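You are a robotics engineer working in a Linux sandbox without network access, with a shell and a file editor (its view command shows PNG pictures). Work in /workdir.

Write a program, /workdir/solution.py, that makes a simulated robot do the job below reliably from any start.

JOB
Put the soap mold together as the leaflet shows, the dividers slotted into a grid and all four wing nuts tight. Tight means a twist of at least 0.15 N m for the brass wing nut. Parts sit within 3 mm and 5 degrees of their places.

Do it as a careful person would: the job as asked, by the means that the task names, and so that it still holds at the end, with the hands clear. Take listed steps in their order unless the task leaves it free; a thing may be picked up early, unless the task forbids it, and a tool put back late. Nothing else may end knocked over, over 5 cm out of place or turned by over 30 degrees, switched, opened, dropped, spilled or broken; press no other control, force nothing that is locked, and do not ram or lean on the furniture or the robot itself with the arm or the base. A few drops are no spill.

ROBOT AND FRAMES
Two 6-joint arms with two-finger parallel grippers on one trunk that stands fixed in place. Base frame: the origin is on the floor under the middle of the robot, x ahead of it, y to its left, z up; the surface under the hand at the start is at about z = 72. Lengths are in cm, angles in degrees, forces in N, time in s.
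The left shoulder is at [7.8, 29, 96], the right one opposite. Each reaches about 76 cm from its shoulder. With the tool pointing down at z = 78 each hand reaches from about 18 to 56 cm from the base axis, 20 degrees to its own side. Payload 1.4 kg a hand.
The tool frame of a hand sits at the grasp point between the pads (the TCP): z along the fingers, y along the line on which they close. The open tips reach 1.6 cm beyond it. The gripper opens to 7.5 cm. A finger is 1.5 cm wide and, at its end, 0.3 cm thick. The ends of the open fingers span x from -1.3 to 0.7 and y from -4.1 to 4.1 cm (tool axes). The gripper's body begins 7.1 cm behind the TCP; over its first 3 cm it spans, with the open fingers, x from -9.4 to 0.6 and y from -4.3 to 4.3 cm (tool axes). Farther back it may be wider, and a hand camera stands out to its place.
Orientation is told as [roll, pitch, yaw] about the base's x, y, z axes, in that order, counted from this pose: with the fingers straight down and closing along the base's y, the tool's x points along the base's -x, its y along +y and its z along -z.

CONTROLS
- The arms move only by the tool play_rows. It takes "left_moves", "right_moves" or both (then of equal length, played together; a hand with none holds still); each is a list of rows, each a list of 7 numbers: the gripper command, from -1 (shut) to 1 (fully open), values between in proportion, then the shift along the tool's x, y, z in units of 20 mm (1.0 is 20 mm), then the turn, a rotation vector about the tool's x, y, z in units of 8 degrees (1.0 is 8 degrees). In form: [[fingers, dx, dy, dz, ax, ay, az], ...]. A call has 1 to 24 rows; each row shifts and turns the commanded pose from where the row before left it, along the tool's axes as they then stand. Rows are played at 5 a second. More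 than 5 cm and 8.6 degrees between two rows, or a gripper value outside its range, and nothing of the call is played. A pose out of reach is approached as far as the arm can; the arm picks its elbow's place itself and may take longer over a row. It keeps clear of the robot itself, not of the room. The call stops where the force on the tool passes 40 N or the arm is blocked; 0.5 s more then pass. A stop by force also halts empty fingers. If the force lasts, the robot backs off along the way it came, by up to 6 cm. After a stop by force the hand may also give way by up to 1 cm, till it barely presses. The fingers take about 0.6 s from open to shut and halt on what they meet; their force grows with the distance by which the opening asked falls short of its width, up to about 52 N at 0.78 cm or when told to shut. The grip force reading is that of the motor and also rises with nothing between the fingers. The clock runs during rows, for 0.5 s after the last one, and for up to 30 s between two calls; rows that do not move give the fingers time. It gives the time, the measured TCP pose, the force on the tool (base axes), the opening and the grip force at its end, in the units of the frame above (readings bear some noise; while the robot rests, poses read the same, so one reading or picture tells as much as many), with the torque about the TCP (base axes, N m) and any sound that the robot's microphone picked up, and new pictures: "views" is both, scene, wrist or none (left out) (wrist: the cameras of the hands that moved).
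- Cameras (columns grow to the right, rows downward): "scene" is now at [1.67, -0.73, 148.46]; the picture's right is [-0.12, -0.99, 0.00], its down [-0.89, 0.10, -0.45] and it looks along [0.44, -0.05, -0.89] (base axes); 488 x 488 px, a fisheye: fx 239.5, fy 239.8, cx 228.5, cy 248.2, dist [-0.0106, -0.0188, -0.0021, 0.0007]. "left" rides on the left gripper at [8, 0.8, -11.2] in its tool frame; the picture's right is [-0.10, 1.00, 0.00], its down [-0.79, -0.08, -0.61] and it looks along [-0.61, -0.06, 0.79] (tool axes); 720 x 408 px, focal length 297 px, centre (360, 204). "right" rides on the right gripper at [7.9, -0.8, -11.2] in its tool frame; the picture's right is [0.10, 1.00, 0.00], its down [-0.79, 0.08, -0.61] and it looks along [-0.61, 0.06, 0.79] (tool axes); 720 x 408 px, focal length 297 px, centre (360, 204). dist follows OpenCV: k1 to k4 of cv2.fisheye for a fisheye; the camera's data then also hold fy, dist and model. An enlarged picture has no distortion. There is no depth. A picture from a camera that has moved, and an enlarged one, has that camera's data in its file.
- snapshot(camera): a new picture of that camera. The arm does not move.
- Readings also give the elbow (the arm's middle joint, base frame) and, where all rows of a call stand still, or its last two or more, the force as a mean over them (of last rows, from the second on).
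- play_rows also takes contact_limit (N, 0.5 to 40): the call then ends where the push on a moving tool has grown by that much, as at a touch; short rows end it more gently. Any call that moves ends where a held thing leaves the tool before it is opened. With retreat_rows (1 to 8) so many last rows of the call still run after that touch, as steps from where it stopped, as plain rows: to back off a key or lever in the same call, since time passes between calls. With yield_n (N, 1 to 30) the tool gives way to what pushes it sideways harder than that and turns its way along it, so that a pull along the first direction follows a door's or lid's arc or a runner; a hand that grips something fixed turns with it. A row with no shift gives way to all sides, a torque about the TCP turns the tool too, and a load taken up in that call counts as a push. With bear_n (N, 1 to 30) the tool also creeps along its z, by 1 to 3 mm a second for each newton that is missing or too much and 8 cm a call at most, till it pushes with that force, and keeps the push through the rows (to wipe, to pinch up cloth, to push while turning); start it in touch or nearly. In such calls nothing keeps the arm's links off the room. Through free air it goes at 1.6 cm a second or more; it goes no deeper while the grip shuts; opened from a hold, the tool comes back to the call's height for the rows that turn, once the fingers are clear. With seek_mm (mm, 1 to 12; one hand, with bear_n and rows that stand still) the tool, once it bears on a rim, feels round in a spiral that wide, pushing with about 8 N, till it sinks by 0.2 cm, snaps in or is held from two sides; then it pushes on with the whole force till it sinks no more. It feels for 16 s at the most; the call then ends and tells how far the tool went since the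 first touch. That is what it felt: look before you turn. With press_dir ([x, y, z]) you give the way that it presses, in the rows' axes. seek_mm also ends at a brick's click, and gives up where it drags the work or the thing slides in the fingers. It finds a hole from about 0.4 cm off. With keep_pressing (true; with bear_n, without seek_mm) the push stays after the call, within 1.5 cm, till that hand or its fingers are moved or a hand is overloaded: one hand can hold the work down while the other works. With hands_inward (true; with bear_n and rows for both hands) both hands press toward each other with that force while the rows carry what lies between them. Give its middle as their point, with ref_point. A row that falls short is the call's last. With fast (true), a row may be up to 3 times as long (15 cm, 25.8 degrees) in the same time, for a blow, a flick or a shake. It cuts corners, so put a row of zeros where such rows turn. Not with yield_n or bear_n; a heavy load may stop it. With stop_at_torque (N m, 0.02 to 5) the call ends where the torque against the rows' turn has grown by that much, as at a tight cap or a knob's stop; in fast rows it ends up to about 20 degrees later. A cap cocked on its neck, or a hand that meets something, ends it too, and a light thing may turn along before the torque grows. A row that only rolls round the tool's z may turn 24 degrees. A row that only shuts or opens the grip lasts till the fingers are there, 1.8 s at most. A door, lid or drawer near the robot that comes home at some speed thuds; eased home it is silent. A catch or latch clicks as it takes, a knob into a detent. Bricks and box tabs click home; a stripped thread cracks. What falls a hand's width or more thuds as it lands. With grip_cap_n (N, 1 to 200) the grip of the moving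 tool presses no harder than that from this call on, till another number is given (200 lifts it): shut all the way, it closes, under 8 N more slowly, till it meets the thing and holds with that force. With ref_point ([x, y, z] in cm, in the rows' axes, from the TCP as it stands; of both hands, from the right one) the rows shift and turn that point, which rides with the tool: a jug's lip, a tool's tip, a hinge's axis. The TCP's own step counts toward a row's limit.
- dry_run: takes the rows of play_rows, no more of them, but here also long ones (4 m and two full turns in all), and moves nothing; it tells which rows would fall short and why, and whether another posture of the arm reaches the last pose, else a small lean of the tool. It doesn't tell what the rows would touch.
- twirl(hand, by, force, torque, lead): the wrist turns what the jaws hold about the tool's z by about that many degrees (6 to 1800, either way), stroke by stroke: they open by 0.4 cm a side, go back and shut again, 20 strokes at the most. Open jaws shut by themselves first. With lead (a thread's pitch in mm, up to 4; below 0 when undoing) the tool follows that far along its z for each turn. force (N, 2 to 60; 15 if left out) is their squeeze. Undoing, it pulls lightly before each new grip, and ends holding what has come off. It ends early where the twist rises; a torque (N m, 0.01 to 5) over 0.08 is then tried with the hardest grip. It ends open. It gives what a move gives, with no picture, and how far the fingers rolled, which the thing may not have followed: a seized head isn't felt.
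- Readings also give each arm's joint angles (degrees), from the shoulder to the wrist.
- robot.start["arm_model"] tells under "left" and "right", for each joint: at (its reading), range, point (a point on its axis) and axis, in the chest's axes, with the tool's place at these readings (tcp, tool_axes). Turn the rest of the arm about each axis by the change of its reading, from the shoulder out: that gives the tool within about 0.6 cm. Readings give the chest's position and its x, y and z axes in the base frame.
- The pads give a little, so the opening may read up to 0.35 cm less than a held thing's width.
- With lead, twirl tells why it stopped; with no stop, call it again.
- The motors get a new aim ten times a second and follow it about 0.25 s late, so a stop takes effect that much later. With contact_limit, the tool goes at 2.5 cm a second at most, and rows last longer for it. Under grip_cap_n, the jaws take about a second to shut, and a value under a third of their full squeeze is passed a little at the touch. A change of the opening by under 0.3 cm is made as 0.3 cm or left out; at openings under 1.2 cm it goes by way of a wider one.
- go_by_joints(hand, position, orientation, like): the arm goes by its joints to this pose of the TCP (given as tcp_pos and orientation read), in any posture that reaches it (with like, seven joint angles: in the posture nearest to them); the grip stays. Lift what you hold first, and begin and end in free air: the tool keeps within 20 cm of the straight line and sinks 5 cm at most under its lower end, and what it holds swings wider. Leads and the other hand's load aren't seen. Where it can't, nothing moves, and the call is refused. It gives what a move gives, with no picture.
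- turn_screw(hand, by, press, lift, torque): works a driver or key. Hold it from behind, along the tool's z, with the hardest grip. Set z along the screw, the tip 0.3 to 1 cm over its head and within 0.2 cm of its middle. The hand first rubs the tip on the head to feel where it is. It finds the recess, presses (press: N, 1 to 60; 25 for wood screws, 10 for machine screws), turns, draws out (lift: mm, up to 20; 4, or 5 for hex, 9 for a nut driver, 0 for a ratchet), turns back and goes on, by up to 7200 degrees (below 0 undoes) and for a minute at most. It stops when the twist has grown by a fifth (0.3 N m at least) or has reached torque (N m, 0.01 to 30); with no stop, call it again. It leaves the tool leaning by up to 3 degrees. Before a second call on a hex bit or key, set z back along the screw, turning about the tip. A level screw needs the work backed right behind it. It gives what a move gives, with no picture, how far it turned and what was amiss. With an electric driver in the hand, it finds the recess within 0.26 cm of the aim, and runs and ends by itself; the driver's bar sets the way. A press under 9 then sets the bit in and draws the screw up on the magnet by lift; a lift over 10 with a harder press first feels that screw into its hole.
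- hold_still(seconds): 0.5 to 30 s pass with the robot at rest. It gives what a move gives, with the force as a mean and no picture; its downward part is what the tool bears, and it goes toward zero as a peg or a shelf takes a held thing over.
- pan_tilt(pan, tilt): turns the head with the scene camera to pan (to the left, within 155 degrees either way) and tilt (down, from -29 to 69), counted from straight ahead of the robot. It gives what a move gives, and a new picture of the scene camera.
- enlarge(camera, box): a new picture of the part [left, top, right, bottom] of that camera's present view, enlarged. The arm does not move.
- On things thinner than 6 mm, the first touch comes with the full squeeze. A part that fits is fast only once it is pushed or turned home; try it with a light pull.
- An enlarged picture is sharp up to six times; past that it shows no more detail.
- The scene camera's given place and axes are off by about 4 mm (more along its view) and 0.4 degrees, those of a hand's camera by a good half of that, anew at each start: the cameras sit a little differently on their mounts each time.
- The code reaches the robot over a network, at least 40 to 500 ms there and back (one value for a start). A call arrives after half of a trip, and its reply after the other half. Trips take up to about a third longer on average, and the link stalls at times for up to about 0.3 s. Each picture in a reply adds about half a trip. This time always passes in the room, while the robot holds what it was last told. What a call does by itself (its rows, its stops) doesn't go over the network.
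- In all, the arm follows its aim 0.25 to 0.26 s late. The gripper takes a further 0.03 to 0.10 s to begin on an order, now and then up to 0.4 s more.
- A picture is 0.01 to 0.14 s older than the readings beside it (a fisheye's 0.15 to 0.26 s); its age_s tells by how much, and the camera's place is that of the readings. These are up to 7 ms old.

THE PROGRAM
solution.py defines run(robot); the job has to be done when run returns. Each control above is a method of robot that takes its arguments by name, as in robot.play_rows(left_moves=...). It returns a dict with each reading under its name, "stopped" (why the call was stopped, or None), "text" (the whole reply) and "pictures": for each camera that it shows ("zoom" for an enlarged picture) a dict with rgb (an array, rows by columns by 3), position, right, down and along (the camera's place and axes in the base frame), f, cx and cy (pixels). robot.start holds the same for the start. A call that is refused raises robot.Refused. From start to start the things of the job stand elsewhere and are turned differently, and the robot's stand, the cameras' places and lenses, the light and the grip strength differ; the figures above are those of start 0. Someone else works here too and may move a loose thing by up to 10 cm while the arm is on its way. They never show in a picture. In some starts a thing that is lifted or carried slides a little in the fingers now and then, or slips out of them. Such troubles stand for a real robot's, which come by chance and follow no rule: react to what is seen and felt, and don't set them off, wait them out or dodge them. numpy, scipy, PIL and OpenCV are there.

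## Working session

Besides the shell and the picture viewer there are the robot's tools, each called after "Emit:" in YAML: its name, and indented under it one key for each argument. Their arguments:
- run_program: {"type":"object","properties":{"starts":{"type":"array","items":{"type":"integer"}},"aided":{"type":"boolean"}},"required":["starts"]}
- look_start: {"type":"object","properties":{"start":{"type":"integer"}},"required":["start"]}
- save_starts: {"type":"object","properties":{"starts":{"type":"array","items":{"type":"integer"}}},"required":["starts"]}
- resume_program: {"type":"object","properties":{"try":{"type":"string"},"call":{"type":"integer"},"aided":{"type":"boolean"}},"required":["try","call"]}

Start 0 reads:
time: 0.0
left_tcp_pos: [30.08, 14.3, 99.15]
left_orientation: [-0.3, 0.3, 0.0]
left_ft_force: [0.1, 1.3, -0.4]
left_ft_torque: [0.01, 0.03, 0.0]
left_grip_width: 7.5
left_gripper_force: 0.1
left_joint angles: [28.6, 11.8, 0.0, 89.0, 79.3, 89.6, 28.6]
left_elbow: [12.5, 26.49, 121.79]
right_tcp_pos: [31.13, -11.84, 98.8]
right_orientation: [0.4, -0.1, 0.1]
right_ft_force: [0.0, -0.9, 0.3]
right_ft_torque: [-0.02, -0.03, -0.02]
right_grip_width: 7.5
right_gripper_force: 0.0
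right_joint angles: [31.4, 16.2, 0.0, 84.2, 79.3, 89.6, 31.3]
right_elbow: [14.02, -25.12, 121.42]
chest position: [0.0, -0.0, 96.0]
chest axes: [[1.0, 0.0, 0.0], [0.0, 1.0, 0.0], [0.0, 0.0, 1.0]]
head pan, tilt: [-6.6, 63.4]
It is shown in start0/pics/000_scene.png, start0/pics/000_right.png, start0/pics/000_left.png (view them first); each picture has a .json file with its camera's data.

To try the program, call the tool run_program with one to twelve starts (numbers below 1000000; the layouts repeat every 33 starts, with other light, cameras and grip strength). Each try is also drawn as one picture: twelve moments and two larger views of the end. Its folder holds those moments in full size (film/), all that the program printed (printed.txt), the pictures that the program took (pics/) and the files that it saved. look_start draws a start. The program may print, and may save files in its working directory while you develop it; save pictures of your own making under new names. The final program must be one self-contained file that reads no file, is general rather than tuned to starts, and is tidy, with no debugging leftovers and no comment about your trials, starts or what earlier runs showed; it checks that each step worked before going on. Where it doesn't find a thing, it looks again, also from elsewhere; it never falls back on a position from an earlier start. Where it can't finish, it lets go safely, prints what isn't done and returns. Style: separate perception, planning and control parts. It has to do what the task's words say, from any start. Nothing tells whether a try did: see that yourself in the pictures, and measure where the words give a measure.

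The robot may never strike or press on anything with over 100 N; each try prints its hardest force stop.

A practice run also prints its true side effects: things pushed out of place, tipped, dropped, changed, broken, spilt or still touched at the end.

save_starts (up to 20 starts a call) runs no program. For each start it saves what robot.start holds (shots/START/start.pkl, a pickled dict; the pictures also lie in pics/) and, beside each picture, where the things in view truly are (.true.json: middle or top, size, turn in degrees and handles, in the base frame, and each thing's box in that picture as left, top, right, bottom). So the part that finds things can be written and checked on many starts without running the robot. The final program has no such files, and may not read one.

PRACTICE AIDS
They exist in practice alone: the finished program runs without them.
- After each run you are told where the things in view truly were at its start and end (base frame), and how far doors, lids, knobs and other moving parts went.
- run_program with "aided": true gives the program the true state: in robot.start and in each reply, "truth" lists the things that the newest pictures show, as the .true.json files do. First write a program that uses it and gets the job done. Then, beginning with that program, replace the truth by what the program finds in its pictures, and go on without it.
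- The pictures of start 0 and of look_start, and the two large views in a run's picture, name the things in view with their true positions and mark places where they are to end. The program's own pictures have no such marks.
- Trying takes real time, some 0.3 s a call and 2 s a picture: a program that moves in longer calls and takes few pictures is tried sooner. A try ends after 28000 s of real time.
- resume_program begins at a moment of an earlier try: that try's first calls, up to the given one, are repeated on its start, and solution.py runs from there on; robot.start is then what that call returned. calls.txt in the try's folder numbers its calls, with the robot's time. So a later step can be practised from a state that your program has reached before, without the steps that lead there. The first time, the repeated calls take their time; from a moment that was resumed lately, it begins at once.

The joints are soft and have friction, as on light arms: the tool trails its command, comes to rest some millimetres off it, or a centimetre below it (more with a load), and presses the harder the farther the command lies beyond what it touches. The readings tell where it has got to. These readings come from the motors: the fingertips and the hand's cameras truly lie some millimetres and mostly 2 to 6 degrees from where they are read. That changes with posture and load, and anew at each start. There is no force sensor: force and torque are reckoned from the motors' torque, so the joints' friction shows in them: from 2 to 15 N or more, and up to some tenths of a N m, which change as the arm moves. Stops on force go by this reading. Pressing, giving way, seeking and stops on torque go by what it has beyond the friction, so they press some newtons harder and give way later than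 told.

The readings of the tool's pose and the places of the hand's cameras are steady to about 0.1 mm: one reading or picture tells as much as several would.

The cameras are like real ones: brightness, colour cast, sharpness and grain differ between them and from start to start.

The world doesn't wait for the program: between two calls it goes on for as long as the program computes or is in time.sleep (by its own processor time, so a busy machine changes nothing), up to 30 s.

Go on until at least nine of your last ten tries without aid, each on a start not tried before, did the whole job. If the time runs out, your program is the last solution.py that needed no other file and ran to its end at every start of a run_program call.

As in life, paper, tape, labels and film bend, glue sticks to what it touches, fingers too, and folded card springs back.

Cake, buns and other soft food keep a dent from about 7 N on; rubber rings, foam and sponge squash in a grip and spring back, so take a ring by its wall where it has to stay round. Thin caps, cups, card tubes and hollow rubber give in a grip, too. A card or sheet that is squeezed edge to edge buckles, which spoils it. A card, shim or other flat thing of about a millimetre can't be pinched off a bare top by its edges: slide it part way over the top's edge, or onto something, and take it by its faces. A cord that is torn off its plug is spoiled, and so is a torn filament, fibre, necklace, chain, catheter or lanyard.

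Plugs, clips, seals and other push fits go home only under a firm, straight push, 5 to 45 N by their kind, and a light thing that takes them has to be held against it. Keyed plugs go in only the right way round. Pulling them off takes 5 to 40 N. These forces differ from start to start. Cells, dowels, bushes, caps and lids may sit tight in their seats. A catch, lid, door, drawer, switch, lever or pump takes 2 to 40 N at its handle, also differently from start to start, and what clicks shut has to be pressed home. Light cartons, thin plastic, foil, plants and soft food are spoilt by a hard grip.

```bash
cd /workdir; ls -laR . | head -50; for f in start0/pics/*.json; do echo $f; cat $f; echo; done; nproc; free -g; python3 -c "import cv2, numpy, scipy; print(cv2.__version__, numpy.__version__, scipy.__version__)"; pip list 2>/dev/null
```

```text
.:
total 16
drwxr-xr-x  4 agent agent 4096 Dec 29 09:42 .
drwxr-xr-x 22 root  root  4096 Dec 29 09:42 ..
drwxr-xr-x  2 agent agent 4096 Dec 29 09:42 pics
drwxr-xr-x  3 agent agent 4096 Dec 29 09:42 start0

./pics:
total 8
drwxr-xr-x 2 agent agent 4096 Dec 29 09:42 .
drwxr-xr-x 4 agent agent 4096 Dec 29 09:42 ..

./start0:
total 12
drwxr-xr-x 3 agent agent 4096 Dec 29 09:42 .
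drwxr-xr-x 4 agent agent 4096 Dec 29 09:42 ..
drwxr-xr-x 2 agent agent 4096 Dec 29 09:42 pics

./start0/pics:
total 1184
drwxr-xr-x 2 agent agent   4096 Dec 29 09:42 .
drwxr-xr-x 3 agent agent   4096 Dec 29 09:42 ..
-rw-r--r-- 1 agent agent    197 Jan  1  1970 000_left.json
-rw-r--r-- 1 agent agent 354453 Jan  1  1970 000_left.png
-rw-r--r-- 1 agent agent    193 Jan  1  1970 000_right.json
-rw-r--r-- 1 agent agent 409376 Jan  1  1970 000_right.png
-rw-r--r-- 1 agent agent    274 Jan  1  1970 000_scene.json
-rw-r--r-- 1 agent agent 422267 Jan  1  1970 000_scene.png
start0/pics/000_left.json
{"position": [22.17, 15.2, 110.49], "right": [0.0979, 0.9952, -0.0065], "down": [0.7896, -0.0737, 0.6093], "along": [0.6059, -0.0647, -0.7929], "f": 297.3, "cx": 360.0, "cy": 204.0, "age_s": 0.085}
start0/pics/000_right.json
{"position": [23.18, -12.72, 109.99], "right": [-0.1, 0.995, 0.0075], "down": [0.7859, 0.0744, 0.6139], "along": [0.6103, 0.0673, -0.7893], "f": 297.3, "cx": 360.0, "cy": 204.0, "age_s": 0.094}
start0/pics/000_scene.json
{"position": [1.67, -0.73, 148.46], "right": [-0.1155, -0.9933, 0.0], "down": [-0.8885, 0.1033, -0.4471], "along": [0.4441, -0.0517, -0.8945], "f": 239.5, "cx": 228.5, "cy": 248.2, "fy": 239.8, "dist": [-0.0106, -0.0188, -0.0021, 0.0007], "model": "fisheye", "age_s": 0.222}
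2
               total        used        free      shared  buff/cache   available
Mem:               3           0           3           0           0           3
Swap:              0           0           0
4.12.0 2.3.5 1.16.1
```

View /workdir/start0/pics/000_scene.png

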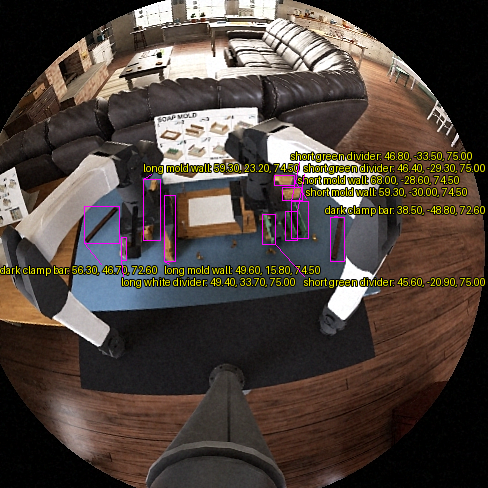

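View /workdir/start0/pics/000_right.png

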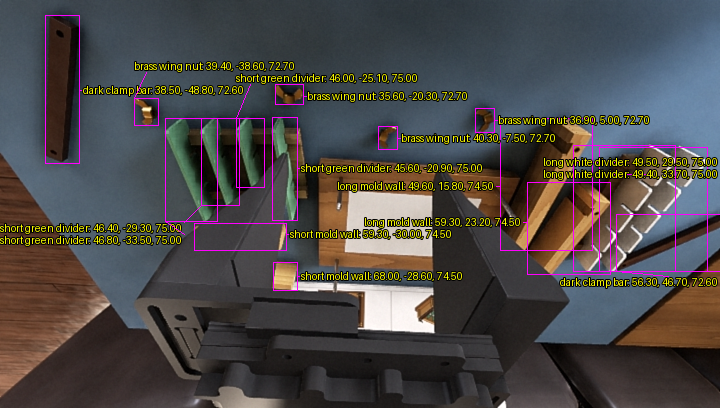

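View /workdir/start0/pics/000_left.png

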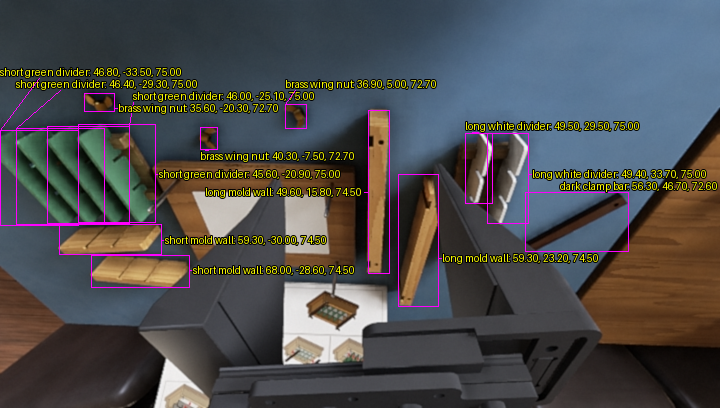

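Emit:
save_starts:
  starts: [0,1,2,3,4,5,6,7,8,9,10,11,12,13,14,15,16,17,18,19]

```text
shots/0: start.pkl, pics/000_scene.true.json, pics/000_right.true.json, pics/000_left.true.json
shots/1: start.pkl, pics/000_scene.true.json, pics/000_right.true.json, pics/000_left.true.json
shots/2: start.pkl, pics/000_scene.true.json, pics/000_right.true.json, pics/000_left.true.json
shots/3: start.pkl, pics/000_scene.true.json, pics/000_right.true.json, pics/000_left.true.json
shots/4: start.pkl, pics/000_scene.true.json, pics/000_right.true.json, pics/000_left.true.json
shots/5: start.pkl, pics/000_scene.true.json, pics/000_right.true.json, pics/000_left.true.json
shots/6: start.pkl, pics/000_scene.true.json, pics/000_right.true.json, pics/000_left.true.json
shots/7: start.pkl, pics/000_scene.true.json, pics/000_right.true.json, pics/000_left.true.json
shots/8: start.pkl, pics/000_scene.true.json, pics/000_right.true.json, pics/000_left.true.json
shots/9: start.pkl, pics/000_scene.true.json, pics/000_right.true.json, pics/000_left.true.json
shots/10: start.pkl, pics/000_scene.true.json, pics/000_right.true.json, pics/000_left.true.json
shots/11: start.pkl, pics/000_scene.true.json, pics/000_right.true.json, pics/000_left.true.json
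shots/12: start.pkl, pics/000_scene.true.json, pics/000_right.true.json, pics/000_left.true.json
shots/13: start.pkl, pics/000_scene.true.json, pics/000_right.true.json, pics/000_left.true.json
shots/14: start.pkl, pics/000_scene.true.json, pics/000_right.true.json, pics/000_left.true.json
shots/15: start.pkl, pics/000_scene.true.json, pics/000_right.true.json, pics/000_left.true.json
shots/16: start.pkl, pics/000_scene.true.json, pics/000_right.true.json, pics/000_left.true.json
shots/17: start.pkl, pics/000_scene.true.json, pics/000_right.true.json, pics/000_left.true.json
shots/18: start.pkl, pics/000_scene.true.json, pics/000_right.true.json, pics/000_left.true.json
shots/19: start.pkl, pics/000_scene.true.json, pics/000_right.true.json, pics/000_left.true.json
```

Emit:
look_start:
  start: 1

```text
time: 0.0
left_tcp_pos: [30.68, 13.1, 98.46]
left_orientation: [-0.4, 0.2, 0.0]
left_ft_force: [0.0, 0.0, -0.4]
left_ft_torque: [0.01, 0.01, 0.01]
left_grip_width: 7.5
left_gripper_force: 0.1
left_joint angles: [30.0, 14.0, 0.0, 87.8, 78.2, 89.6, 30.0]
left_elbow: [13.3, 25.8, 121.59]
right_tcp_pos: [31.04, -11.99, 97.77]
right_orientation: [0.2, 0.1, 0.2]
right_ft_force: [0.6, -0.6, -0.1]
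right_ft_torque: [-0.01, 0.0, -0.04]
right_grip_width: 7.5
right_gripper_force: 0.0
right_joint angles: [31.3, 16.0, 0.0, 86.8, 77.2, 89.7, 31.1]
right_elbow: [13.9, -25.19, 121.39]
chest position: [0.01, 0.01, 96.0]
chest axes: [[1.0, 0.0, 0.0], [0.0, 1.0, 0.0], [0.0, 0.0, 1.0]]
head pan, tilt: [-9.9, 45.5]
pictures: runs/002_start1/pics/000_scene.png, runs/002_start1/pics/000_right.png, runs/002_start1/pics/000_left.png
```

```bash
cd /workdir; ls -R shots/0 runs; python3 -c "
import pickle,json,pprint
s=pickle.load(open('shots/0/start.pkl','rb'))
for k,v in s.items():
    if k=='pictures':
        for c,p in v.items(): print(c,{a:(b if a!='rgb' else b.shape) for a,b in p.items()})
    else: print(k, ':', v)
"; for c in scene right left; do echo $c; cat shots/0/pics/000_$c.true.json; echo; done
```

```text
runs:
002_start1

runs/002_start1:
pics

runs/002_start1/pics:
000_left.json
000_left.png
000_right.json
000_right.png
000_scene.json
000_scene.png

shots/0:
pics
start.pkl

shots/0/pics:
000_left.json
000_left.png
000_left.true.json
000_right.json
000_right.png
000_right.true.json
000_scene.json
000_scene.png
000_scene.true.json
stopped : None
text : time: 0.0
left_tcp_pos: [30.08, 14.3, 99.15]
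left_orientation: [-0.3, 0.3, 0.0]
left_ft_force: [0.1, 1.3, -0.4]
left_ft_torque: [0.01, 0.03, 0.0]
left_grip_width: 7.5
left_gripper_force: 0.1
left_joint angles: [28.6, 11.8, 0.0, 89.0, 79.3, 89.6, 28.6]
left_elbow: [12.5, 26.49, 121.79]
right_tcp_pos: [31.13, -11.84, 98.8]
right_orientation: [0.4, -0.1, 0.1]
right_ft_force: [0.0, -0.9, 0.3]
right_ft_torque: [-0.02, -0.03, -0.02]
right_grip_width: 7.5
right_gripper_force: 0.0
right_joint angles: [31.4, 16.2, 0.0, 84.2, 79.3, 89.6, 31.3]
right_elbow: [14.02, -25.12, 121.42]
chest position: [0.0, -0.0, 96.0]
chest axes: [[1.0, 0.0, 0.0], [0.0, 1.0, 0.0], [0.0, 0.0, 1.0]]
head pan, tilt: [-6.6, 63.4]
time : 0.0
left_tcp_pos : [30.08, 14.3, 99.15]
left_orientation : [-0.3, 0.3, 0.0]
left_ft_force : [0.1, 1.3, -0.4]
left_ft_torque : [0.01, 0.03, 0.0]
left_grip_width : 7.5
left_gripper_force : 0.1
left_joint angles : [28.6, 11.8, 0.0, 89.0, 79.3, 89.6, 28.6]
left_elbow : [12.5, 26.49, 121.79]
right_tcp_pos : [31.13, -11.84, 98.8]
right_orientation : [0.4, -0.1, 0.1]
right_ft_force : [0.0, -0.9, 0.3]
right_ft_torque : [-0.02, -0.03, -0.02]
right_grip_width : 7.5
right_gripper_force : 0.0
right_joint angles : [31.4, 16.2, 0.0, 84.2, 79.3, 89.6, 31.3]
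right_elbow : [14.02, -25.12, 121.42]
chest position : [0.0, -0.0, 96.0]
chest axes : [[1.0, 0.0, 0.0], [0.0, 1.0, 0.0], [0.0, 0.0, 1.0]]
head pan, tilt : [-6.6, 63.4]
scene {'position': array([  1.67,  -0.73, 148.46]), 'right': array([-0.1155, -0.9933,  0.    ]), 'down': array([-0.8885,  0.1033, -0.4471]), 'along': array([ 0.4441, -0.0517, -0.8945]), 'f': 239.5, 'cx': 228.5, 'cy': 248.2, 'fy': 239.8, 'dist': array([-0.0106, -0.0188, -0.0021,  0.0007]), 'model': 'fisheye', 'age_s': 0.222, 'rgb': (488, 488, 3)}
right {'position': array([ 23.18, -12.72, 109.99]), 'right': array([-0.1   ,  0.995 ,  0.0075]), 'down': array([0.7859, 0.0744, 0.6139]), 'along': array([ 0.6103,  0.0673, -0.7893]), 'f': 297.3, 'cx': 360.0, 'cy': 204.0, 'age_s': 0.094, 'rgb': (408, 720, 3)}
left {'position': array([ 22.17,  15.2 , 110.49]), 'right': array([ 0.0979,  0.9952, -0.0065]), 'down': array([ 0.7896, -0.0737,  0.6093]), 'along': array([ 0.6059, -0.0647, -0.7929]), 'f': 297.3, 'cx': 360.0, 'cy': 204.0, 'age_s': 0.085, 'rgb': (408, 720, 3)}
arm_model : {'left': {'at': [28.65, 11.76, 0.0, 88.99, 79.32, 89.59, 28.61], 'range': [[-148.0, 173.0], [-88.0, 118.0], [0.0, 0.0], [2.0, 175.0], [-88.0, 88.0], [2.0, 178.0], [-118.0, 118.0]], 'point': [[6.0, 30.0, -4.09], [7.75, 29.04, 0.0], [7.75, 29.04, 0.0], [12.48, 26.46, 25.85], [34.58, 14.38, 27.17], [38.04, 12.5, 19.76], [34.56, 14.37, 16.24]], 'axis': [[0.0, 0.0, -1.0], [0.4794, 0.8776, 0.0], [0.0, 0.0, 0.0], [0.4794, 0.8776, 0.0], [0.4794, 0.8776, 0.0], [0.8776, -0.4794, -0.0014], [0.0046, 0.0055, 1.0]], 'slides': [False, False, False, False, False, False, False], 'tcp': [30.1, 14.3, 3.16], 'tool_axes': [[-1.0, 0.0007, 0.0046], [0.0007, 1.0, -0.0055], [-0.0046, -0.0055, -1.0]]}, 'right': {'at': [31.41, 16.21, 0.0, 84.18, 79.32, 89.65, 31.28], 'range':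 [[-148.0, 173.0], [-88.0, 118.0], [0.0, 0.0], [2.0, 175.0], [-88.0, 88.0], [2.0, 178.0], [-118.0, 118.0]], 'point': [[6.0, -30.0, -4.09], [7.71, -28.96, 0.0], [7.71, -28.96, 0.0], [14.0, -25.12, 25.35], [35.49, -11.99, 26.83], [38.89, -9.92, 19.45], [35.52, -11.95, 15.9]], 'axis': [[0.0, 0.0, 1.0], [-0.5211, 0.8535, 0.0], [0.0, 0.0, 0.0], [-0.5211, 0.8535, 0.0], [-0.5211, 0.8535, 0.0], [-0.8535, -0.5211, -0.005], [0.001, 0.0078, -1.0]], 'slides': [False, False, False, False, False, False, False], 'tcp': [31.14, -11.86, 2.8], 'tool_axes': [[-1.0, -0.0022, -0.0011], [-0.0023, 1.0, 0.0078], [0.001, 0.0078, -1.0]]}}
scene
{"time_s": 0.0, "things": [{"name": "long mold wall", "centre": [49.6, 15.8, 74.5], "size": [26.8, 2.2, 5.0], "yaw": 1.0, "tilt": 0, "foot_top_z": [72.0, 77.0], "box": [164, 195, 175, 261]}, {"name": "short mold wall", "centre": [59.3, -30.0, 74.5], "size": [15.3, 1.4, 5.0], "yaw": -83.0, "tilt": 0, "foot_top_z": [72.0, 77.0], "box": [282, 187, 302, 200]}, {"name": "dark clamp bar", "centre": [38.5, -48.8, 72.6], "size": [19.8, 2.0, 1.2], "yaw": -29.0, "tilt": 0, "foot_top_z": [72.0, 73.2], "box": [330, 217, 344, 261]}, {"name": "long mold wall", "centre": [59.3, 23.2, 74.5], "size": [26.8, 2.2, 5.0], "yaw": -4.0, "tilt": 0, "foot_top_z": [72.0, 77.0], "box": [143, 179, 160, 240]}, {"name": "short mold wall", "centre": [68.0, -28.6, 74.5], "size": [15.3, 1.4, 5.0], "yaw": -96.0, "tilt": 0, "foot_top_z": [72.0, 77.0], "box": [274, 175, 294, 185]}, {"name": "dark clamp bar", "centre": [56.3, 46.7, 72.6], "size": [19.8, 2.0, 1.2], "yaw": 139.0, "tilt": 0, "foot_top_z": [72.0, 73.2], "box": [84, 206, 119, 243]}, {"name": "long white divider", "centre": [49.4, 33.7, 75.0], "size": [21.8, 0.4, 4.4], "yaw": 2.0, "tilt": 0, "foot_top_z": [72.8, 77.2], "box": [121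, 237, 126, 260]}, {"name": "long white divider", "centre": [49.5, 29.5, 75.0], "size": [21.8, 0.4, 4.4], "yaw": 2.0, "tilt": 0, "foot_top_z": [72.8, 77.2]}, {"name": "short green divider", "centre": [45.6, -20.9, 75.0], "size": [14.2, 0.4, 4.4], "yaw": 5.0, "tilt": 0, "foot_top_z": [72.8, 77.2], "box": [262, 214, 275, 244]}, {"name": "short green divider", "centre": [46.0, -25.1, 75.0], "size": [14.2, 0.4, 4.4], "yaw": 5.0, "tilt": 0, "foot_top_z": [72.8, 77.2]}, {"name": "short green divider", "centre": [46.4, -29.3, 75.0], "size": [14.2, 0.4, 4.4], "yaw": 5.0, "tilt": 0, "foot_top_z": [72.8, 77.2], "box": [285, 211, 297, 240]}, {"name": "short green divider", "centre": [46.8, -33.5, 75.0], "size": [14.2, 0.4, 4.4], "yaw": 5.0, "tilt": 0, "foot_top_z": [72.8, 77.2], "box": [291, 201, 308, 238]}, {"name": "brass wing nut", "centre": [40.3, -7.5, 72.7], "size": [3.4, 1.5, 1.9], "yaw": 163.0, "tilt": 90, "foot_top_z": [72.0, 73.5]}, {"name": "brass wing nut", "centre": [35.6, -20.3, 72.7], "size": [3.4, 1.5, 1.9], "yaw": -95.0, "tilt": 90, "foot_top_z": [72.0, 73.5]}, {"name": "brass wing nut", "centre": [36.9, 5.0, 72.7], "size": [3.4, 1.5, 1.9], "yaw": 28.0, "tilt": 90, "foot_top_z": [72.0, 73.5]}, {"name": "brass wing nut", "centre": [39.4, -38.6, 72.7], "size": [3.4, 1.5, 1.9], "yaw": 1.0, "tilt": 90, "foot_top_z": [72.0, 73.5]}]}
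right
{"time_s": 0.0, "things": [{"name": "long mold wall", "centre": [49.6, 15.8, 74.5], "size": [26.8, 2.2, 5.0], "yaw": 1.0, "tilt": 0, "foot_top_z": [72.0, 77.0], "box": [500, 118, 592, 250]}, {"name": "short mold wall", "centre": [59.3, -30.0, 74.5], "size": [15.3, 1.4, 5.0], "yaw": -83.0, "tilt": 0, "foot_top_z": [72.0, 77.0], "box": [194, 223, 286, 250]}, {"name": "dark clamp bar", "centre": [38.5, -48.8, 72.6], "size": [19.8, 2.0, 1.2], "yaw": -29.0, "tilt": 0, "foot_top_z": [72.0, 73.2], "box": [45, 15, 79, 163]}, {"name": "long mold wall", "centre": [59.3, 23.2, 74.5], "size": [26.8, 2.2, 5.0], "yaw": -4.0, "tilt": 0, "foot_top_z": [72.0, 77.0], "box": [527, 182, 610, 274]}, {"name": "short mold wall", "centre": [68.0, -28.6, 74.5], "size": [15.3, 1.4, 5.0], "yaw": -96.0, "tilt": 0, "foot_top_z": [72.0, 77.0], "box": [273, 262, 297, 290]}, {"name": "dark clamp bar", "centre": [56.3, 46.7, 72.6], "size": [19.8, 2.0, 1.2], "yaw": 139.0, "tilt": 0, "foot_top_z": [72.0, 73.2], "box": [616, 214, 720, 271]}, {"name": "long white divider", "centre": [49.4, 33.7, 75.0], "size": [21.8, 0.4, 4.4], "yaw": 2.0, "tilt": 0, "foot_top_z": [72.8, 77.2], "box": [599, 147, 707, 271]}, {"name": "long white divider", "centre": [49.5, 29.5, 75.0], "size": [21.8, 0.4, 4.4], "yaw": 2.0, "tilt": 0, "foot_top_z": [72.8, 77.2], "box": [573, 145, 675, 271]}, {"name": "short green divider", "centre": [45.6, -20.9, 75.0], "size": [14.2, 0.4, 4.4], "yaw": 5.0, "tilt": 0, "foot_top_z": [72.8, 77.2], "box": [272, 117, 297, 220]}, {"name": "short green divider", "centre": [46.0, -25.1, 75.0], "size": [14.2, 0.4, 4.4], "yaw": 5.0, "tilt": 0, "foot_top_z": [72.8, 77.2], "box": [236, 118, 264, 187]}, {"name": "short green divider", "centre": [46.4, -29.3, 75.0], "size": [14.2, 0.4, 4.4], "yaw": 5.0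, "tilt": 0, "foot_top_z": [72.8, 77.2], "box": [201, 118, 239, 205]}, {"name": "short green divider", "centre": [46.8, -33.5, 75.0], "size": [14.2, 0.4, 4.4], "yaw": 5.0, "tilt": 0, "foot_top_z": [72.8, 77.2], "box": [165, 118, 217, 221]}, {"name": "brass wing nut", "centre": [40.3, -7.5, 72.7], "size": [3.4, 1.5, 1.9], "yaw": 163.0, "tilt": 90, "foot_top_z": [72.0, 73.5], "box": [378, 126, 397, 149]}, {"name": "brass wing nut", "centre": [35.6, -20.3, 72.7], "size": [3.4, 1.5, 1.9], "yaw": -95.0, "tilt": 90, "foot_top_z": [72.0, 73.5], "box": [275, 84, 303, 104]}, {"name": "brass wing nut", "centre": [36.9, 5.0, 72.7], "size": [3.4, 1.5, 1.9], "yaw": 28.0, "tilt": 90, "foot_top_z": [72.0, 73.5], "box": [475, 108, 494, 132]}, {"name": "brass wing nut", "centre": [39.4, -38.6, 72.7], "size": [3.4, 1.5, 1.9], "yaw": 1.0, "tilt": 90, "foot_top_z": [72.0, 73.5], "box": [134, 98, 158, 125]}]}
left
{"time_s": 0.0, "things": [{"name": "long mold wall", "centre": [49.6, 15.8, 74.5], "size": [26.8, 2.2, 5.0], "yaw": 1.0, "tilt": 0, "foot_top_z": [72.0, 77.0], "box": [368, 110, 389, 273]}, {"name": "short mold wall", "centre": [59.3, -30.0, 74.5], "size": [15.3, 1.4, 5.0], "yaw": -83.0, "tilt": 0, "foot_top_z": [72.0, 77.0], "box": [59, 224, 161, 254]}, {"name": "dark clamp bar", "centre": [38.5, -48.8, 72.6], "size": [19.8, 2.0, 1.2], "yaw": -29.0, "tilt": 0, "foot_top_z": [72.0, 73.2]}, {"name": "long mold wall", "centre": [59.3, 23.2, 74.5], "size": [26.8, 2.2, 5.0], "yaw": -4.0, "tilt": 0, "foot_top_z": [72.0, 77.0], "box": [398, 174, 438, 306]}, {"name": "short mold wall", "centre": [68.0, -28.6, 74.5], "size": [15.3, 1.4, 5.0], "yaw": -96.0, "tilt": 0, "foot_top_z": [72.0, 77.0], "box": [91, 255, 189, 287]}, {"name": "dark clamp bar", "centre": [56.3, 46.7, 72.6], "size": [19.8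, 2.0, 1.2], "yaw": 139.0, "tilt": 0, "foot_top_z": [72.0, 73.2], "box": [525, 192, 628, 251]}, {"name": "long white divider", "centre": [49.4, 33.7, 75.0], "size": [21.8, 0.4, 4.4], "yaw": 2.0, "tilt": 0, "foot_top_z": [72.8, 77.2], "box": [487, 133, 528, 223]}, {"name": "long white divider", "centre": [49.5, 29.5, 75.0], "size": [21.8, 0.4, 4.4], "yaw": 2.0, "tilt": 0, "foot_top_z": [72.8, 77.2], "box": [465, 133, 492, 203]}, {"name": "short green divider", "centre": [45.6, -20.9, 75.0], "size": [14.2, 0.4, 4.4], "yaw": 5.0, "tilt": 0, "foot_top_z": [72.8, 77.2], "box": [78, 124, 155, 222]}, {"name": "short green divider", "centre": [46.0, -25.1, 75.0], "size": [14.2, 0.4, 4.4], "yaw": 5.0, "tilt": 0, "foot_top_z": [72.8, 77.2], "box": [47, 126, 129, 223]}, {"name": "short green divider", "centre": [46.4, -29.3, 75.0], "size": [14.2, 0.4, 4.4], "yaw": 5.0, "tilt": 0, "foot_top_z": [72.8, 77.2], "box": [16, 128, 104, 224]}, {"name": "short green divider", "centre": [46.8, -33.5, 75.0], "size": [14.2, 0.4, 4.4], "yaw": 5.0, "tilt": 0, "foot_top_z": [72.8, 77.2], "box": [0, 130, 78, 225]}, {"name": "brass wing nut", "centre": [40.3, -7.5, 72.7], "size": [3.4, 1.5, 1.9], "yaw": 163.0, "tilt": 90, "foot_top_z": [72.0, 73.5], "box": [200, 127, 217, 149]}, {"name": "brass wing nut", "centre": [35.6, -20.3, 72.7], "size": [3.4, 1.5, 1.9], "yaw": -95.0, "tilt": 90, "foot_top_z": [72.0, 73.5], "box": [84, 93, 114, 111]}, {"name": "brass wing nut", "centre": [36.9, 5.0, 72.7], "size": [3.4, 1.5, 1.9], "yaw": 28.0, "tilt": 90, "foot_top_z": [72.0, 73.5], "box": [285, 104, 306, 128]}, {"name": "brass wing nut", "centre": [39.4, -38.6, 72.7], "size": [3.4, 1.5, 1.9], "yaw": 1.0, "tilt": 90, "foot_top_z": [72.0, 73.5]}]}
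```

View /workdir/runs/002_start1/pics/000_scene.png

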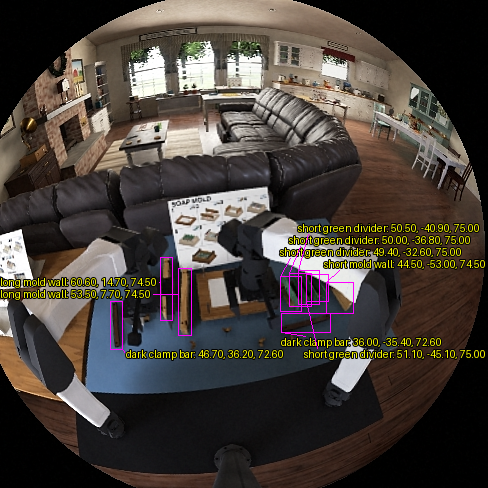

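```bash
cd /workdir; cat > solution.py <<'EOF'
import numpy as np
def run(robot):
    print(robot.start.keys())
    if 'truth' in robot.start:
        for t in robot.start['truth']: print(t)
    r=robot.go_by_joints(hand='left',position=[25,45,105],orientation=[0,0,0]); print(r['text'])
    r=robot.go_by_joints(hand='right',position=[25,-45,105],orientation=[0,0,0]); print(r['text'])
    r=robot.pan_tilt(pan=0,tilt=50); print(r['text'])
    for box in ([150,130,290,240],[170,150,250,230],[210,150,290,230],[170,220,290,320],[80,200,200,320],[260,200,380,320]):
        r=robot.enlarge(camera='scene',box=box); print(r['text']); print({k:(v if k!='rgb' else v.shape) for k,v in r['pictures']['zoom'].items()})
    if 'truth' in r:
        for t in r['truth']: print(t)
EOF
```

```text
(no output)
```

Emit:
run_program:
  starts: [0]
  aided: true

```text
start 0: the program crashed; ended at 0 s after 1 calls; force stops 0; side effects: none; picture: runs/003_start0/film.png
truly, at the start (base frame, cm): long mold wall middle [49.6, 15.8, 74.5], turned 1.0 degrees; short mold wall middle [59.3, -30.0, 74.5], turned -83.0 degrees; dark clamp bar middle [38.5, -48.8, 72.6], turned -29.0 degrees; long mold wall middle [59.3, 23.2, 74.5], turned -4.0 degrees; short mold wall middle [68.0, -28.6, 74.5], turned -96.0 degrees; dark clamp bar middle [56.3, 46.7, 72.6], turned 139.0 degrees; long white divider middle [49.4, 33.7, 75.0], turned 2.0 degrees; long white divider middle [49.5, 29.5, 75.0], turned 2.0 degrees; short green divider middle [45.6, -20.9, 75.0], turned 5.0 degrees; short green divider middle [46.0, -25.1, 75.0], turned 5.0 degrees; short green divider middle [46.4, -29.3, 75.0], turned 5.0 degrees; short green divider middle [46.8, -33.5, 75.0], turned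 5.0 degrees; brass wing nut middle [40.3, -7.5, 72.7], turned 163.0 degrees; brass wing nut middle [35.6, -20.3, 72.7], turned -95.0 degrees; brass wing nut middle [36.9, 5.0, 72.7], turned 28.0 degrees; brass wing nut middle [39.4, -38.6, 72.7], turned 1.0 degrees
truly, at the end (base frame, cm): long mold wall middle [49.6, 15.8, 74.5], turned 1.0 degrees; short mold wall middle [59.3, -30.0, 74.5], turned -83.0 degrees; dark clamp bar middle [38.5, -48.8, 72.6], turned -29.0 degrees; long mold wall middle [59.3, 23.2, 74.5], turned -4.0 degrees; short mold wall middle [68.0, -28.6, 74.5], turned -96.0 degrees; dark clamp bar middle [56.3, 46.7, 72.6], turned 139.0 degrees; long white divider middle [49.4, 33.7, 75.0], turned 2.0 degrees; long white divider middle [49.5, 29.5, 75.0], turned 2.0 degrees; short green divider middle [45.6, -20.9, 75.0], turned 5.0 degrees; short green divider middle [46.0, -25.1, 75.0], turned 5.0 degrees; short green divider middle [46.4, -29.3, 75.0], turned 5.0 degrees; short green divider middle [46.8, -33.5, 75.0], turned 5.0 degrees; brass wing nut middle [40.3, -7.5, 72.7], turned 163.0 degrees; brass wing nut middle [35.6, -20.3, 72.7], turned -95.0 degrees; brass wing nut middle [36.9, 5.0, 72.7], turned 28.0 degrees; brass wing nut middle [39.4, -38.6, 72.7], turned 1.0 degrees
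, 72.6], 'size': [19.8, 2.0, 1.2], 'yaw': -29.0, 'tilt': 0, 'foot_top_z': [72.0, 73.2]}
{'name': 'long mold wall', 'centre': [59.3, 23.2, 74.5], 'size': [26.8, 2.2, 5.0], 'yaw': -4.0, 'tilt': 0, 'foot_top_z': [72.0, 77.0]}
{'name': 'short mold wall', 'centre': [68.0, -28.6, 74.5], 'size': [15.3, 1.4, 5.0], 'yaw': -96.0, 'tilt': 0, 'foot_top_z': [72.0, 77.0]}
{'name': 'dark clamp bar', 'centre': [56.3, 46.7, 72.6], 'size': [19.8, 2.0, 1.2], 'yaw': 139.0, 'tilt': 0, 'foot_top_z': [72.0, 73.2]}
{'name': 'long white divider', 'centre': [49.4, 33.7, 75.0], 'size': [21.8, 0.4, 4.4], 'yaw': 2.0, 'tilt': 0, 'foot_top_z': [72.8, 77.2]}
{'name': 'long white divider', 'centre': [49.5, 29.5, 75.0], 'size': [21.8, 0.4, 4.4], 'yaw': 2.0, 'tilt': 0, 'foot_top_z': [72.8, 77.2]}
{'name': 'short green divider', 'centre': [45.6, -20.9, 75.0], 'size': [14.2, 0.4, 4.4], 'yaw': 5.0, 'tilt': 0, 'foot_top_z': [72.8, 77.2]}
{'name': 'short green divider', 'centre': [46.0, -25.1, 75.0], 'size': [14.2, 0.4, 4.4], 'yaw': 5.0, 'tilt': 0, 'foot_top_z': [72.8, 77.2]}
{'name': 'short green divider', 'centre': [46.4, -29.3, 75.0], 'size': [14.2, 0.4, 4.4], 'yaw': 5.0, 'tilt': 0, 'foot_top_z': [72.8, 77.2]}
{'name': 'short green divider', 'centre': [46.8, -33.5, 75.0], 'size': [14.2, 0.4, 4.4], 'yaw': 5.0, 'tilt': 0, 'foot_top_z': [72.8, 77.2]}
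{'name': 'brass wing nut', 'centre': [40.3, -7.5, 72.7], 'size': [3.4, 1.5, 1.9], 'yaw': 163.0, 'tilt': 90, 'foot_top_z': [72.0, 73.5]}
{'name': 'brass wing nut', 'centre': [35.6, -20.3, 72.7], 'size': [3.4, 1.5, 1.9], 'yaw': -95.0, 'tilt': 90, 'foot_top_z': [72.0, 73.5]}
{'name': 'brass wing nut', 'centre': [36.9, 5.0, 72.7], 'size': [3.4, 1.5, 1.9], 'yaw': 28.0, 'tilt': 90, 'foot_top_z': [72.0, 73.5]}
{'name': 'brass wing nut', 'centre': [39.4, -38.6, 72.7], 'size': [3.4, 1.5, 1.9], 'yaw': 1.0, 'tilt': 90, 'foot_top_z': [72.0, 73.5]}
Traceback (most recent call last):
  File "solution.py", line 6, in run
    r=robot.go_by_joints(hand='left',position=[25,45,105],orientation=[0,0,0]); print(r['text'])
Refused: it found no way there; nothing moved
```

```bash
cd /workdir; mkdir -p dev; cat > dev/kin.py <<'EOF'
import numpy as np
from scipy.spatial.transform import Rotation as Rot
R0=np.diag([-1.,1.,-1.])
def rpy2R(o): return Rot.from_euler('xyz',o,degrees=True).as_matrix()@R0
def R2rpy(R): return Rot.from_matrix(R@R0.T).as_euler('xyz',degrees=True)
class Kin:
    def __init__(s,m,chest=(0,0,96)):
        s.at=np.array(m['at']); s.rng=np.array(m['range']); s.pt=np.array(m['point'])+chest; s.ax=np.array(m['axis'])
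        s.tcp=np.array(m['tcp'])+chest; s.R=np.array(m['tool_axes']).T
        s.act=[0,1,3,4,5,6]
    def fk(s,q):
        R=np.eye(3);t=np.zeros(3);P=[];A=[]
        for i in s.act:
            a=s.ax[i]/np.linalg.norm(s.ax[i])
            P.append(R@s.pt[i]+t);A.append(R@a)
            Ri=Rot.from_rotvec(a*np.radians(q[i]-s.at[i])).as_matrix()
            t=R@(s.pt[i]-Ri@s.pt[i])+t;R=R@Ri
        return R@s.tcp+t,R@s.R,np.array(P),np.array(A)
    def ik(s,p,R,q0=None):
        q=np.array(s.at if q0 is None else q0,float)
        for it in range(100):
            pp,RR,P,A=s.fk(q)
            e=np.r_[p-pp,20*Rot.from_matrix(R@RR.T).as_rotvec()]
            if np.linalg.norm(e)<1e-3:break
            J=np.vstack([np.cross(A,pp-P).T,20*A.T])
            d=np.linalg.solve(J.T@J+0.5*np.eye(6),J.T@e)
            d*=min(1,0.3/np.abs(d).max())
            q[s.act]+=np.degrees(d)
            q=np.clip(q,s.rng[:,0],s.rng[:,1])
        return q,np.linalg.norm(e)
EOF
cat > dev/t1.py <<'EOF'
import pickle,json,numpy as np,sys
sys.path.insert(0,'dev')
from kin import *
s=pickle.load(open('shots/0/start.pkl','rb'))
k=Kin(s['arm_model']['left'])
print(k.fk(s['left_joint angles'])[:2], rpy2R(s['left_orientation']))
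for z in (74,78,85,92,99,105):
  for pitch in (0,-15,-30):
    ok=[]
    for r in range(5,80):
        q,e=k.ik(np.array([6+r,30,z]),rpy2R([0,pitch,0]))
        if e<0.05: ok.append(r)
    print(z,pitch,ok[:1],ok[-1:])
for i in range(20):
    th={}
    for c in('scene','left','right'):
        for t in json.load(open(f'shots/{i}/pics/000_{c}.true.json'))['things']:
            th[(t['name'],tuple(t['centre']))]=t
    print('start',i)
    for kk in sorted(th):
        t=th[kk]; print('   ',t['name'],t['centre'],t['size'],t['yaw'],t['tilt'])
EOF
python3 dev/t1.py > dev/t1.txt; head -100 dev/t1.txt; grep -o "[a-z ]* \[.*\] \[.*\]" dev/t1.txt | sed 's/\[[^]]*\] //' | sort | uniq -c
```

```text
(array([30.1208879 , 14.32118404, 99.13590229]), array([[-9.99998449e-01,  1.65632742e-07, -4.97139094e-03],
       [ 2.24123268e-07,  1.00000238e+00, -5.10015693e-03],
       [ 4.97523039e-03, -5.09694815e-03, -1.00000034e+00]])) [[-9.99986292e-01 -2.74153172e-05 -5.23589206e-03]
 [ 0.00000000e+00  9.99986292e-01 -5.23596383e-03]
 [ 5.23596383e-03 -5.23589206e-03 -9.99972585e-01]]
74 0 [6] [49]
74 -15 [13] [55]
74 -30 [19] [61]
78 0 [5] [48]
78 -15 [10] [55]
78 -30 [18] [61]
85 0 [5] [47]
85 -15 [5] [53]
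85 -30 [7] [60]
92 0 [5] [44]
92 -15 [5] [51]
92 -30 [5] [58]
99 0 [8] [37]
99 -15 [6] [47]
99 -30 [5] [54]
105 0 [] []
105 -15 [12] [41]
105 -30 [8] [50]
start 0
    brass wing nut [35.6, -20.3, 72.7] [3.4, 1.5, 1.9] -95.0 90
    brass wing nut [36.9, 5.0, 72.7] [3.4, 1.5, 1.9] 28.0 90
    brass wing nut [39.4, -38.6, 72.7] [3.4, 1.5, 1.9] 1.0 90
    brass wing nut [40.3, -7.5, 72.7] [3.4, 1.5, 1.9] 163.0 90
    dark clamp bar [38.5, -48.8, 72.6] [19.8, 2.0, 1.2] -29.0 0
    dark clamp bar [56.3, 46.7, 72.6] [19.8, 2.0, 1.2] 139.0 0
    long mold wall [49.6, 15.8, 74.5] [26.8, 2.2, 5.0] 1.0 0
    long mold wall [59.3, 23.2, 74.5] [26.8, 2.2, 5.0] -4.0 0
    long white divider [49.4, 33.7, 75.0] [21.8, 0.4, 4.4] 2.0 0
    long white divider [49.5, 29.5, 75.0] [21.8, 0.4, 4.4] 2.0 0
    short green divider [45.6, -20.9, 75.0] [14.2, 0.4, 4.4] 5.0 0
    short green divider [46.0, -25.1, 75.0] [14.2, 0.4, 4.4] 5.0 0
    short green divider [46.4, -29.3, 75.0] [14.2, 0.4, 4.4] 5.0 0
    short green divider [46.8, -33.5, 75.0] [14.2, 0.4, 4.4] 5.0 0
    short mold wall [59.3, -30.0, 74.5] [15.3, 1.4, 5.0] -83.0 0
    short mold wall [68.0, -28.6, 74.5] [15.3, 1.4, 5.0] -96.0 0
start 1
    brass wing nut [31.1, -27.2, 72.7] [3.4, 1.5, 1.9] 130.0 90
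    brass wing nut [32.4, -17.0, 72.7] [3.4, 1.5, 1.9] -30.0 90
    brass wing nut [35.4, 6.6, 72.7] [3.4, 1.5, 1.9] -177.0 90
    brass wing nut [39.6, -6.0, 72.7] [3.4, 1.5, 1.9] 84.0 90
    dark clamp bar [36.0, -35.4, 72.6] [19.8, 2.0, 1.2] 92.0 0
    dark clamp bar [46.7, 36.2, 72.6] [19.8, 2.0, 1.2] -172.0 0
    long mold wall [53.5, 7.7, 74.5] [26.8, 2.2, 5.0] -5.0 0
    long mold wall [60.6, 14.7, 74.5] [26.8, 2.2, 5.0] -1.0 0
    long white divider [55.6, 28.8, 75.0] [21.8, 0.4, 4.4] 1.0 0
    long white divider [55.7, 24.6, 75.0] [21.8, 0.4, 4.4] 1.0 0
    short green divider [49.4, -32.6, 75.0] [14.2, 0.4, 4.4] 8.0 0
    short green divider [50.0, -36.8, 75.0] [14.2, 0.4, 4.4] 8.0 0
    short green divider [50.5, -40.9, 75.0] [14.2, 0.4, 4.4] 8.0 0
    short green divider [51.1, -45.1, 75.0] [14.2, 0.4, 4.4] 8.0 0
    short mold wall [44.5, -53.0, 74.5] [15.3, 1.4, 5.0] 7.0 0
    short mold wall [76.3, -38.8, 74.5] [15.3, 1.4, 5.0] -8.0 0
start 2
    brass wing nut [35.9, -0.4, 72.7] [3.4, 1.5, 1.9] 128.0 90
    brass wing nut [41.4, -21.7, 72.7] [3.4, 1.5, 1.9] 36.0 90
    brass wing nut [42.6, 3.4, 72.7] [3.4, 1.5, 1.9] 51.0 90
    brass wing nut [45.6, -5.5, 72.7] [3.4, 1.5, 1.9] 34.0 90
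    dark clamp bar [54.8, -47.6, 72.6] [19.8, 2.0, 1.2] 151.0 0
    dark clamp bar [60.2, 47.8, 72.6] [19.8, 2.0, 1.2] -178.0 0
    long mold wall [55.7, 19.3, 74.5] [26.8, 2.2, 5.0] -2.0 0
    long mold wall [58.0, 23.6, 74.5] [26.8, 2.2, 5.0] 0.0 0
    long white divider [54.6, 32.9, 75.0] [21.8, 0.4, 4.4] -11.0 0
    long white divider [55.5, 37.1, 75.0] [21.8, 0.4, 4.4] -11.0 0
    short green divider [52.3, -25.1, 75.0] [14.2, 0.4, 4.4] 5.0 0
    short green divider [52.7, -29.2, 75.0] [14.2, 0.4, 4.4] 5.0 0
    short green divider [53.1, -33.4, 75.0] [14.2, 0.4, 4.4] 5.0 0
    short green divider [53.5, -37.6, 75.0] [14.2, 0.4, 4.4] 5.0 0
    short mold wall [68.4, -31.7, 74.5] [15.3, 1.4, 5.0] 120.0 0
    short mold wall [73.7, -5.5, 74.5] [15.3, 1.4, 5.0] 84.0 0
start 3
    brass wing nut [29.1, -14.4, 72.7] [3.4, 1.5, 1.9] -142.0 90
    brass wing nut [31.2, 3.2, 72.7] [3.4, 1.5, 1.9] -98.0 90
    brass wing nut [34.1, -10.3, 72.7] [3.4, 1.5, 1.9] -91.0 90
    brass wing nut [53.4, -42.5, 72.7] [3.4, 1.5, 1.9] -15.0 90
    dark clamp bar [39.0, 43.7, 72.6] [19.8, 2.0, 1.2] 129.0 0
    dark clamp bar [56.9, -49.1, 72.6] [19.8, 2.0, 1.2] -5.0 0
    long mold wall [47.3, 24.4, 74.5] [26.8, 2.2, 5.0] 3.0 0
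    long mold wall [57.0, 18.9, 74.5] [26.8, 2.2, 5.0] -2.0 0
    long white divider [59.4, 37.1, 75.0] [21.8, 0.4, 4.4] 7.0 0
    long white divider [59.9, 33.0, 75.0] [21.8, 0.4, 4.4] 7.0 0
    short green divider [45.3, -35.0, 75.0] [14.2, 0.4, 4.4] -9.0 0
    short green divider [46.0, -30.9, 75.0] [14.2, 0.4, 4.4] -9.0 0
    short green divider [46.7, -26.7, 75.0] [14.2, 0.4, 4.4] -9.0 0
    short green divider [47.3, -22.6, 75.0] [14.2, 0.4, 4.4] -9.0 0
    short mold wall [36.7, 1.9, 74.5] [15.3, 1.4, 5.0] 102.0 0
    short mold wall [61.6, -32.1, 74.5] [15.3, 1.4, 5.0] 83.0 0
start 4
    brass wing nut [34.3, -9.2, 72.7] [3.4, 1.5, 1.9] -153.0 90
    brass wing nut [35.5, -1.8, 72.7] [3.4, 1.5, 1.9] 48.0 90
    brass wing nut [38.3, -23.0, 72.7] [3.4, 1.5, 1.9] -94.0 90
    brass wing nut [72.9, 6.9, 72.7] [3.4, 1.5, 1.9] -7.0 90
    dark clamp bar [34.0, 34.1, 72.6] [19.8, 2.0, 1.2] -66.0 0
    dark clamp bar [47.5, -58.6, 72.6] [19.8, 2.0, 1.2] -135.0 0
    long mold wall [45.5, 6.5, 74.5] [26.8, 2.2, 5.0] -3.0 0
    long mold wall [57.1, 13.3, 74.5] [26.8, 2.2, 5.0] 4.0 0
     76     brass wing nut [3.4, 1.5, 1.9]
     40     dark clamp bar [19.8, 2.0, 1.2]
     40     long mold wall [26.8, 2.2, 5.0]
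     40     long white divider [21.8, 0.4, 4.4]
      3     narrow divider holder [8.4, 18.0, 2.0]
     80     short green divider [14.2, 0.4, 4.4]
     40     short mold wall [15.3, 1.4, 5.0]
      1     wide divider holder [16.8, 10.4, 2.0]
      1  [37]
      1  [41]
      1  [44]
      2  [47]
      1  [48]
      1  [49]
      1  [50]
      1  [51]
      1  [53]
      1  [54]
      2  [55]
      1  [58]
      1  [60]
      2  [61]
      1  []
```

```bash
cd /workdir; cat > solution.py <<'EOF'
import numpy as np
def run(robot):
    r=robot.go_by_joints(hand='left',position=[20,52,97],orientation=[0,0,45]); print(r['text'])
    r=robot.go_by_joints(hand='right',position=[20,-52,97],orientation=[0,0,-45]); print(r['text'])
    r=robot.pan_tilt(pan=0,tilt=50); print(r['text'])
    for box in ([150,130,290,240],[170,150,250,230],[210,150,290,230],[170,220,290,320],[80,200,200,320],[260,200,380,320]):
        r=robot.enlarge(camera='scene',box=box); print(r['text']); print({k:(v if k!='rgb' else v.shape) for k,v in r['pictures']['zoom'].items()})
    if 'truth' in r:
        for t in r['truth']: print(t)
EOF
```

```text
(no output)
```

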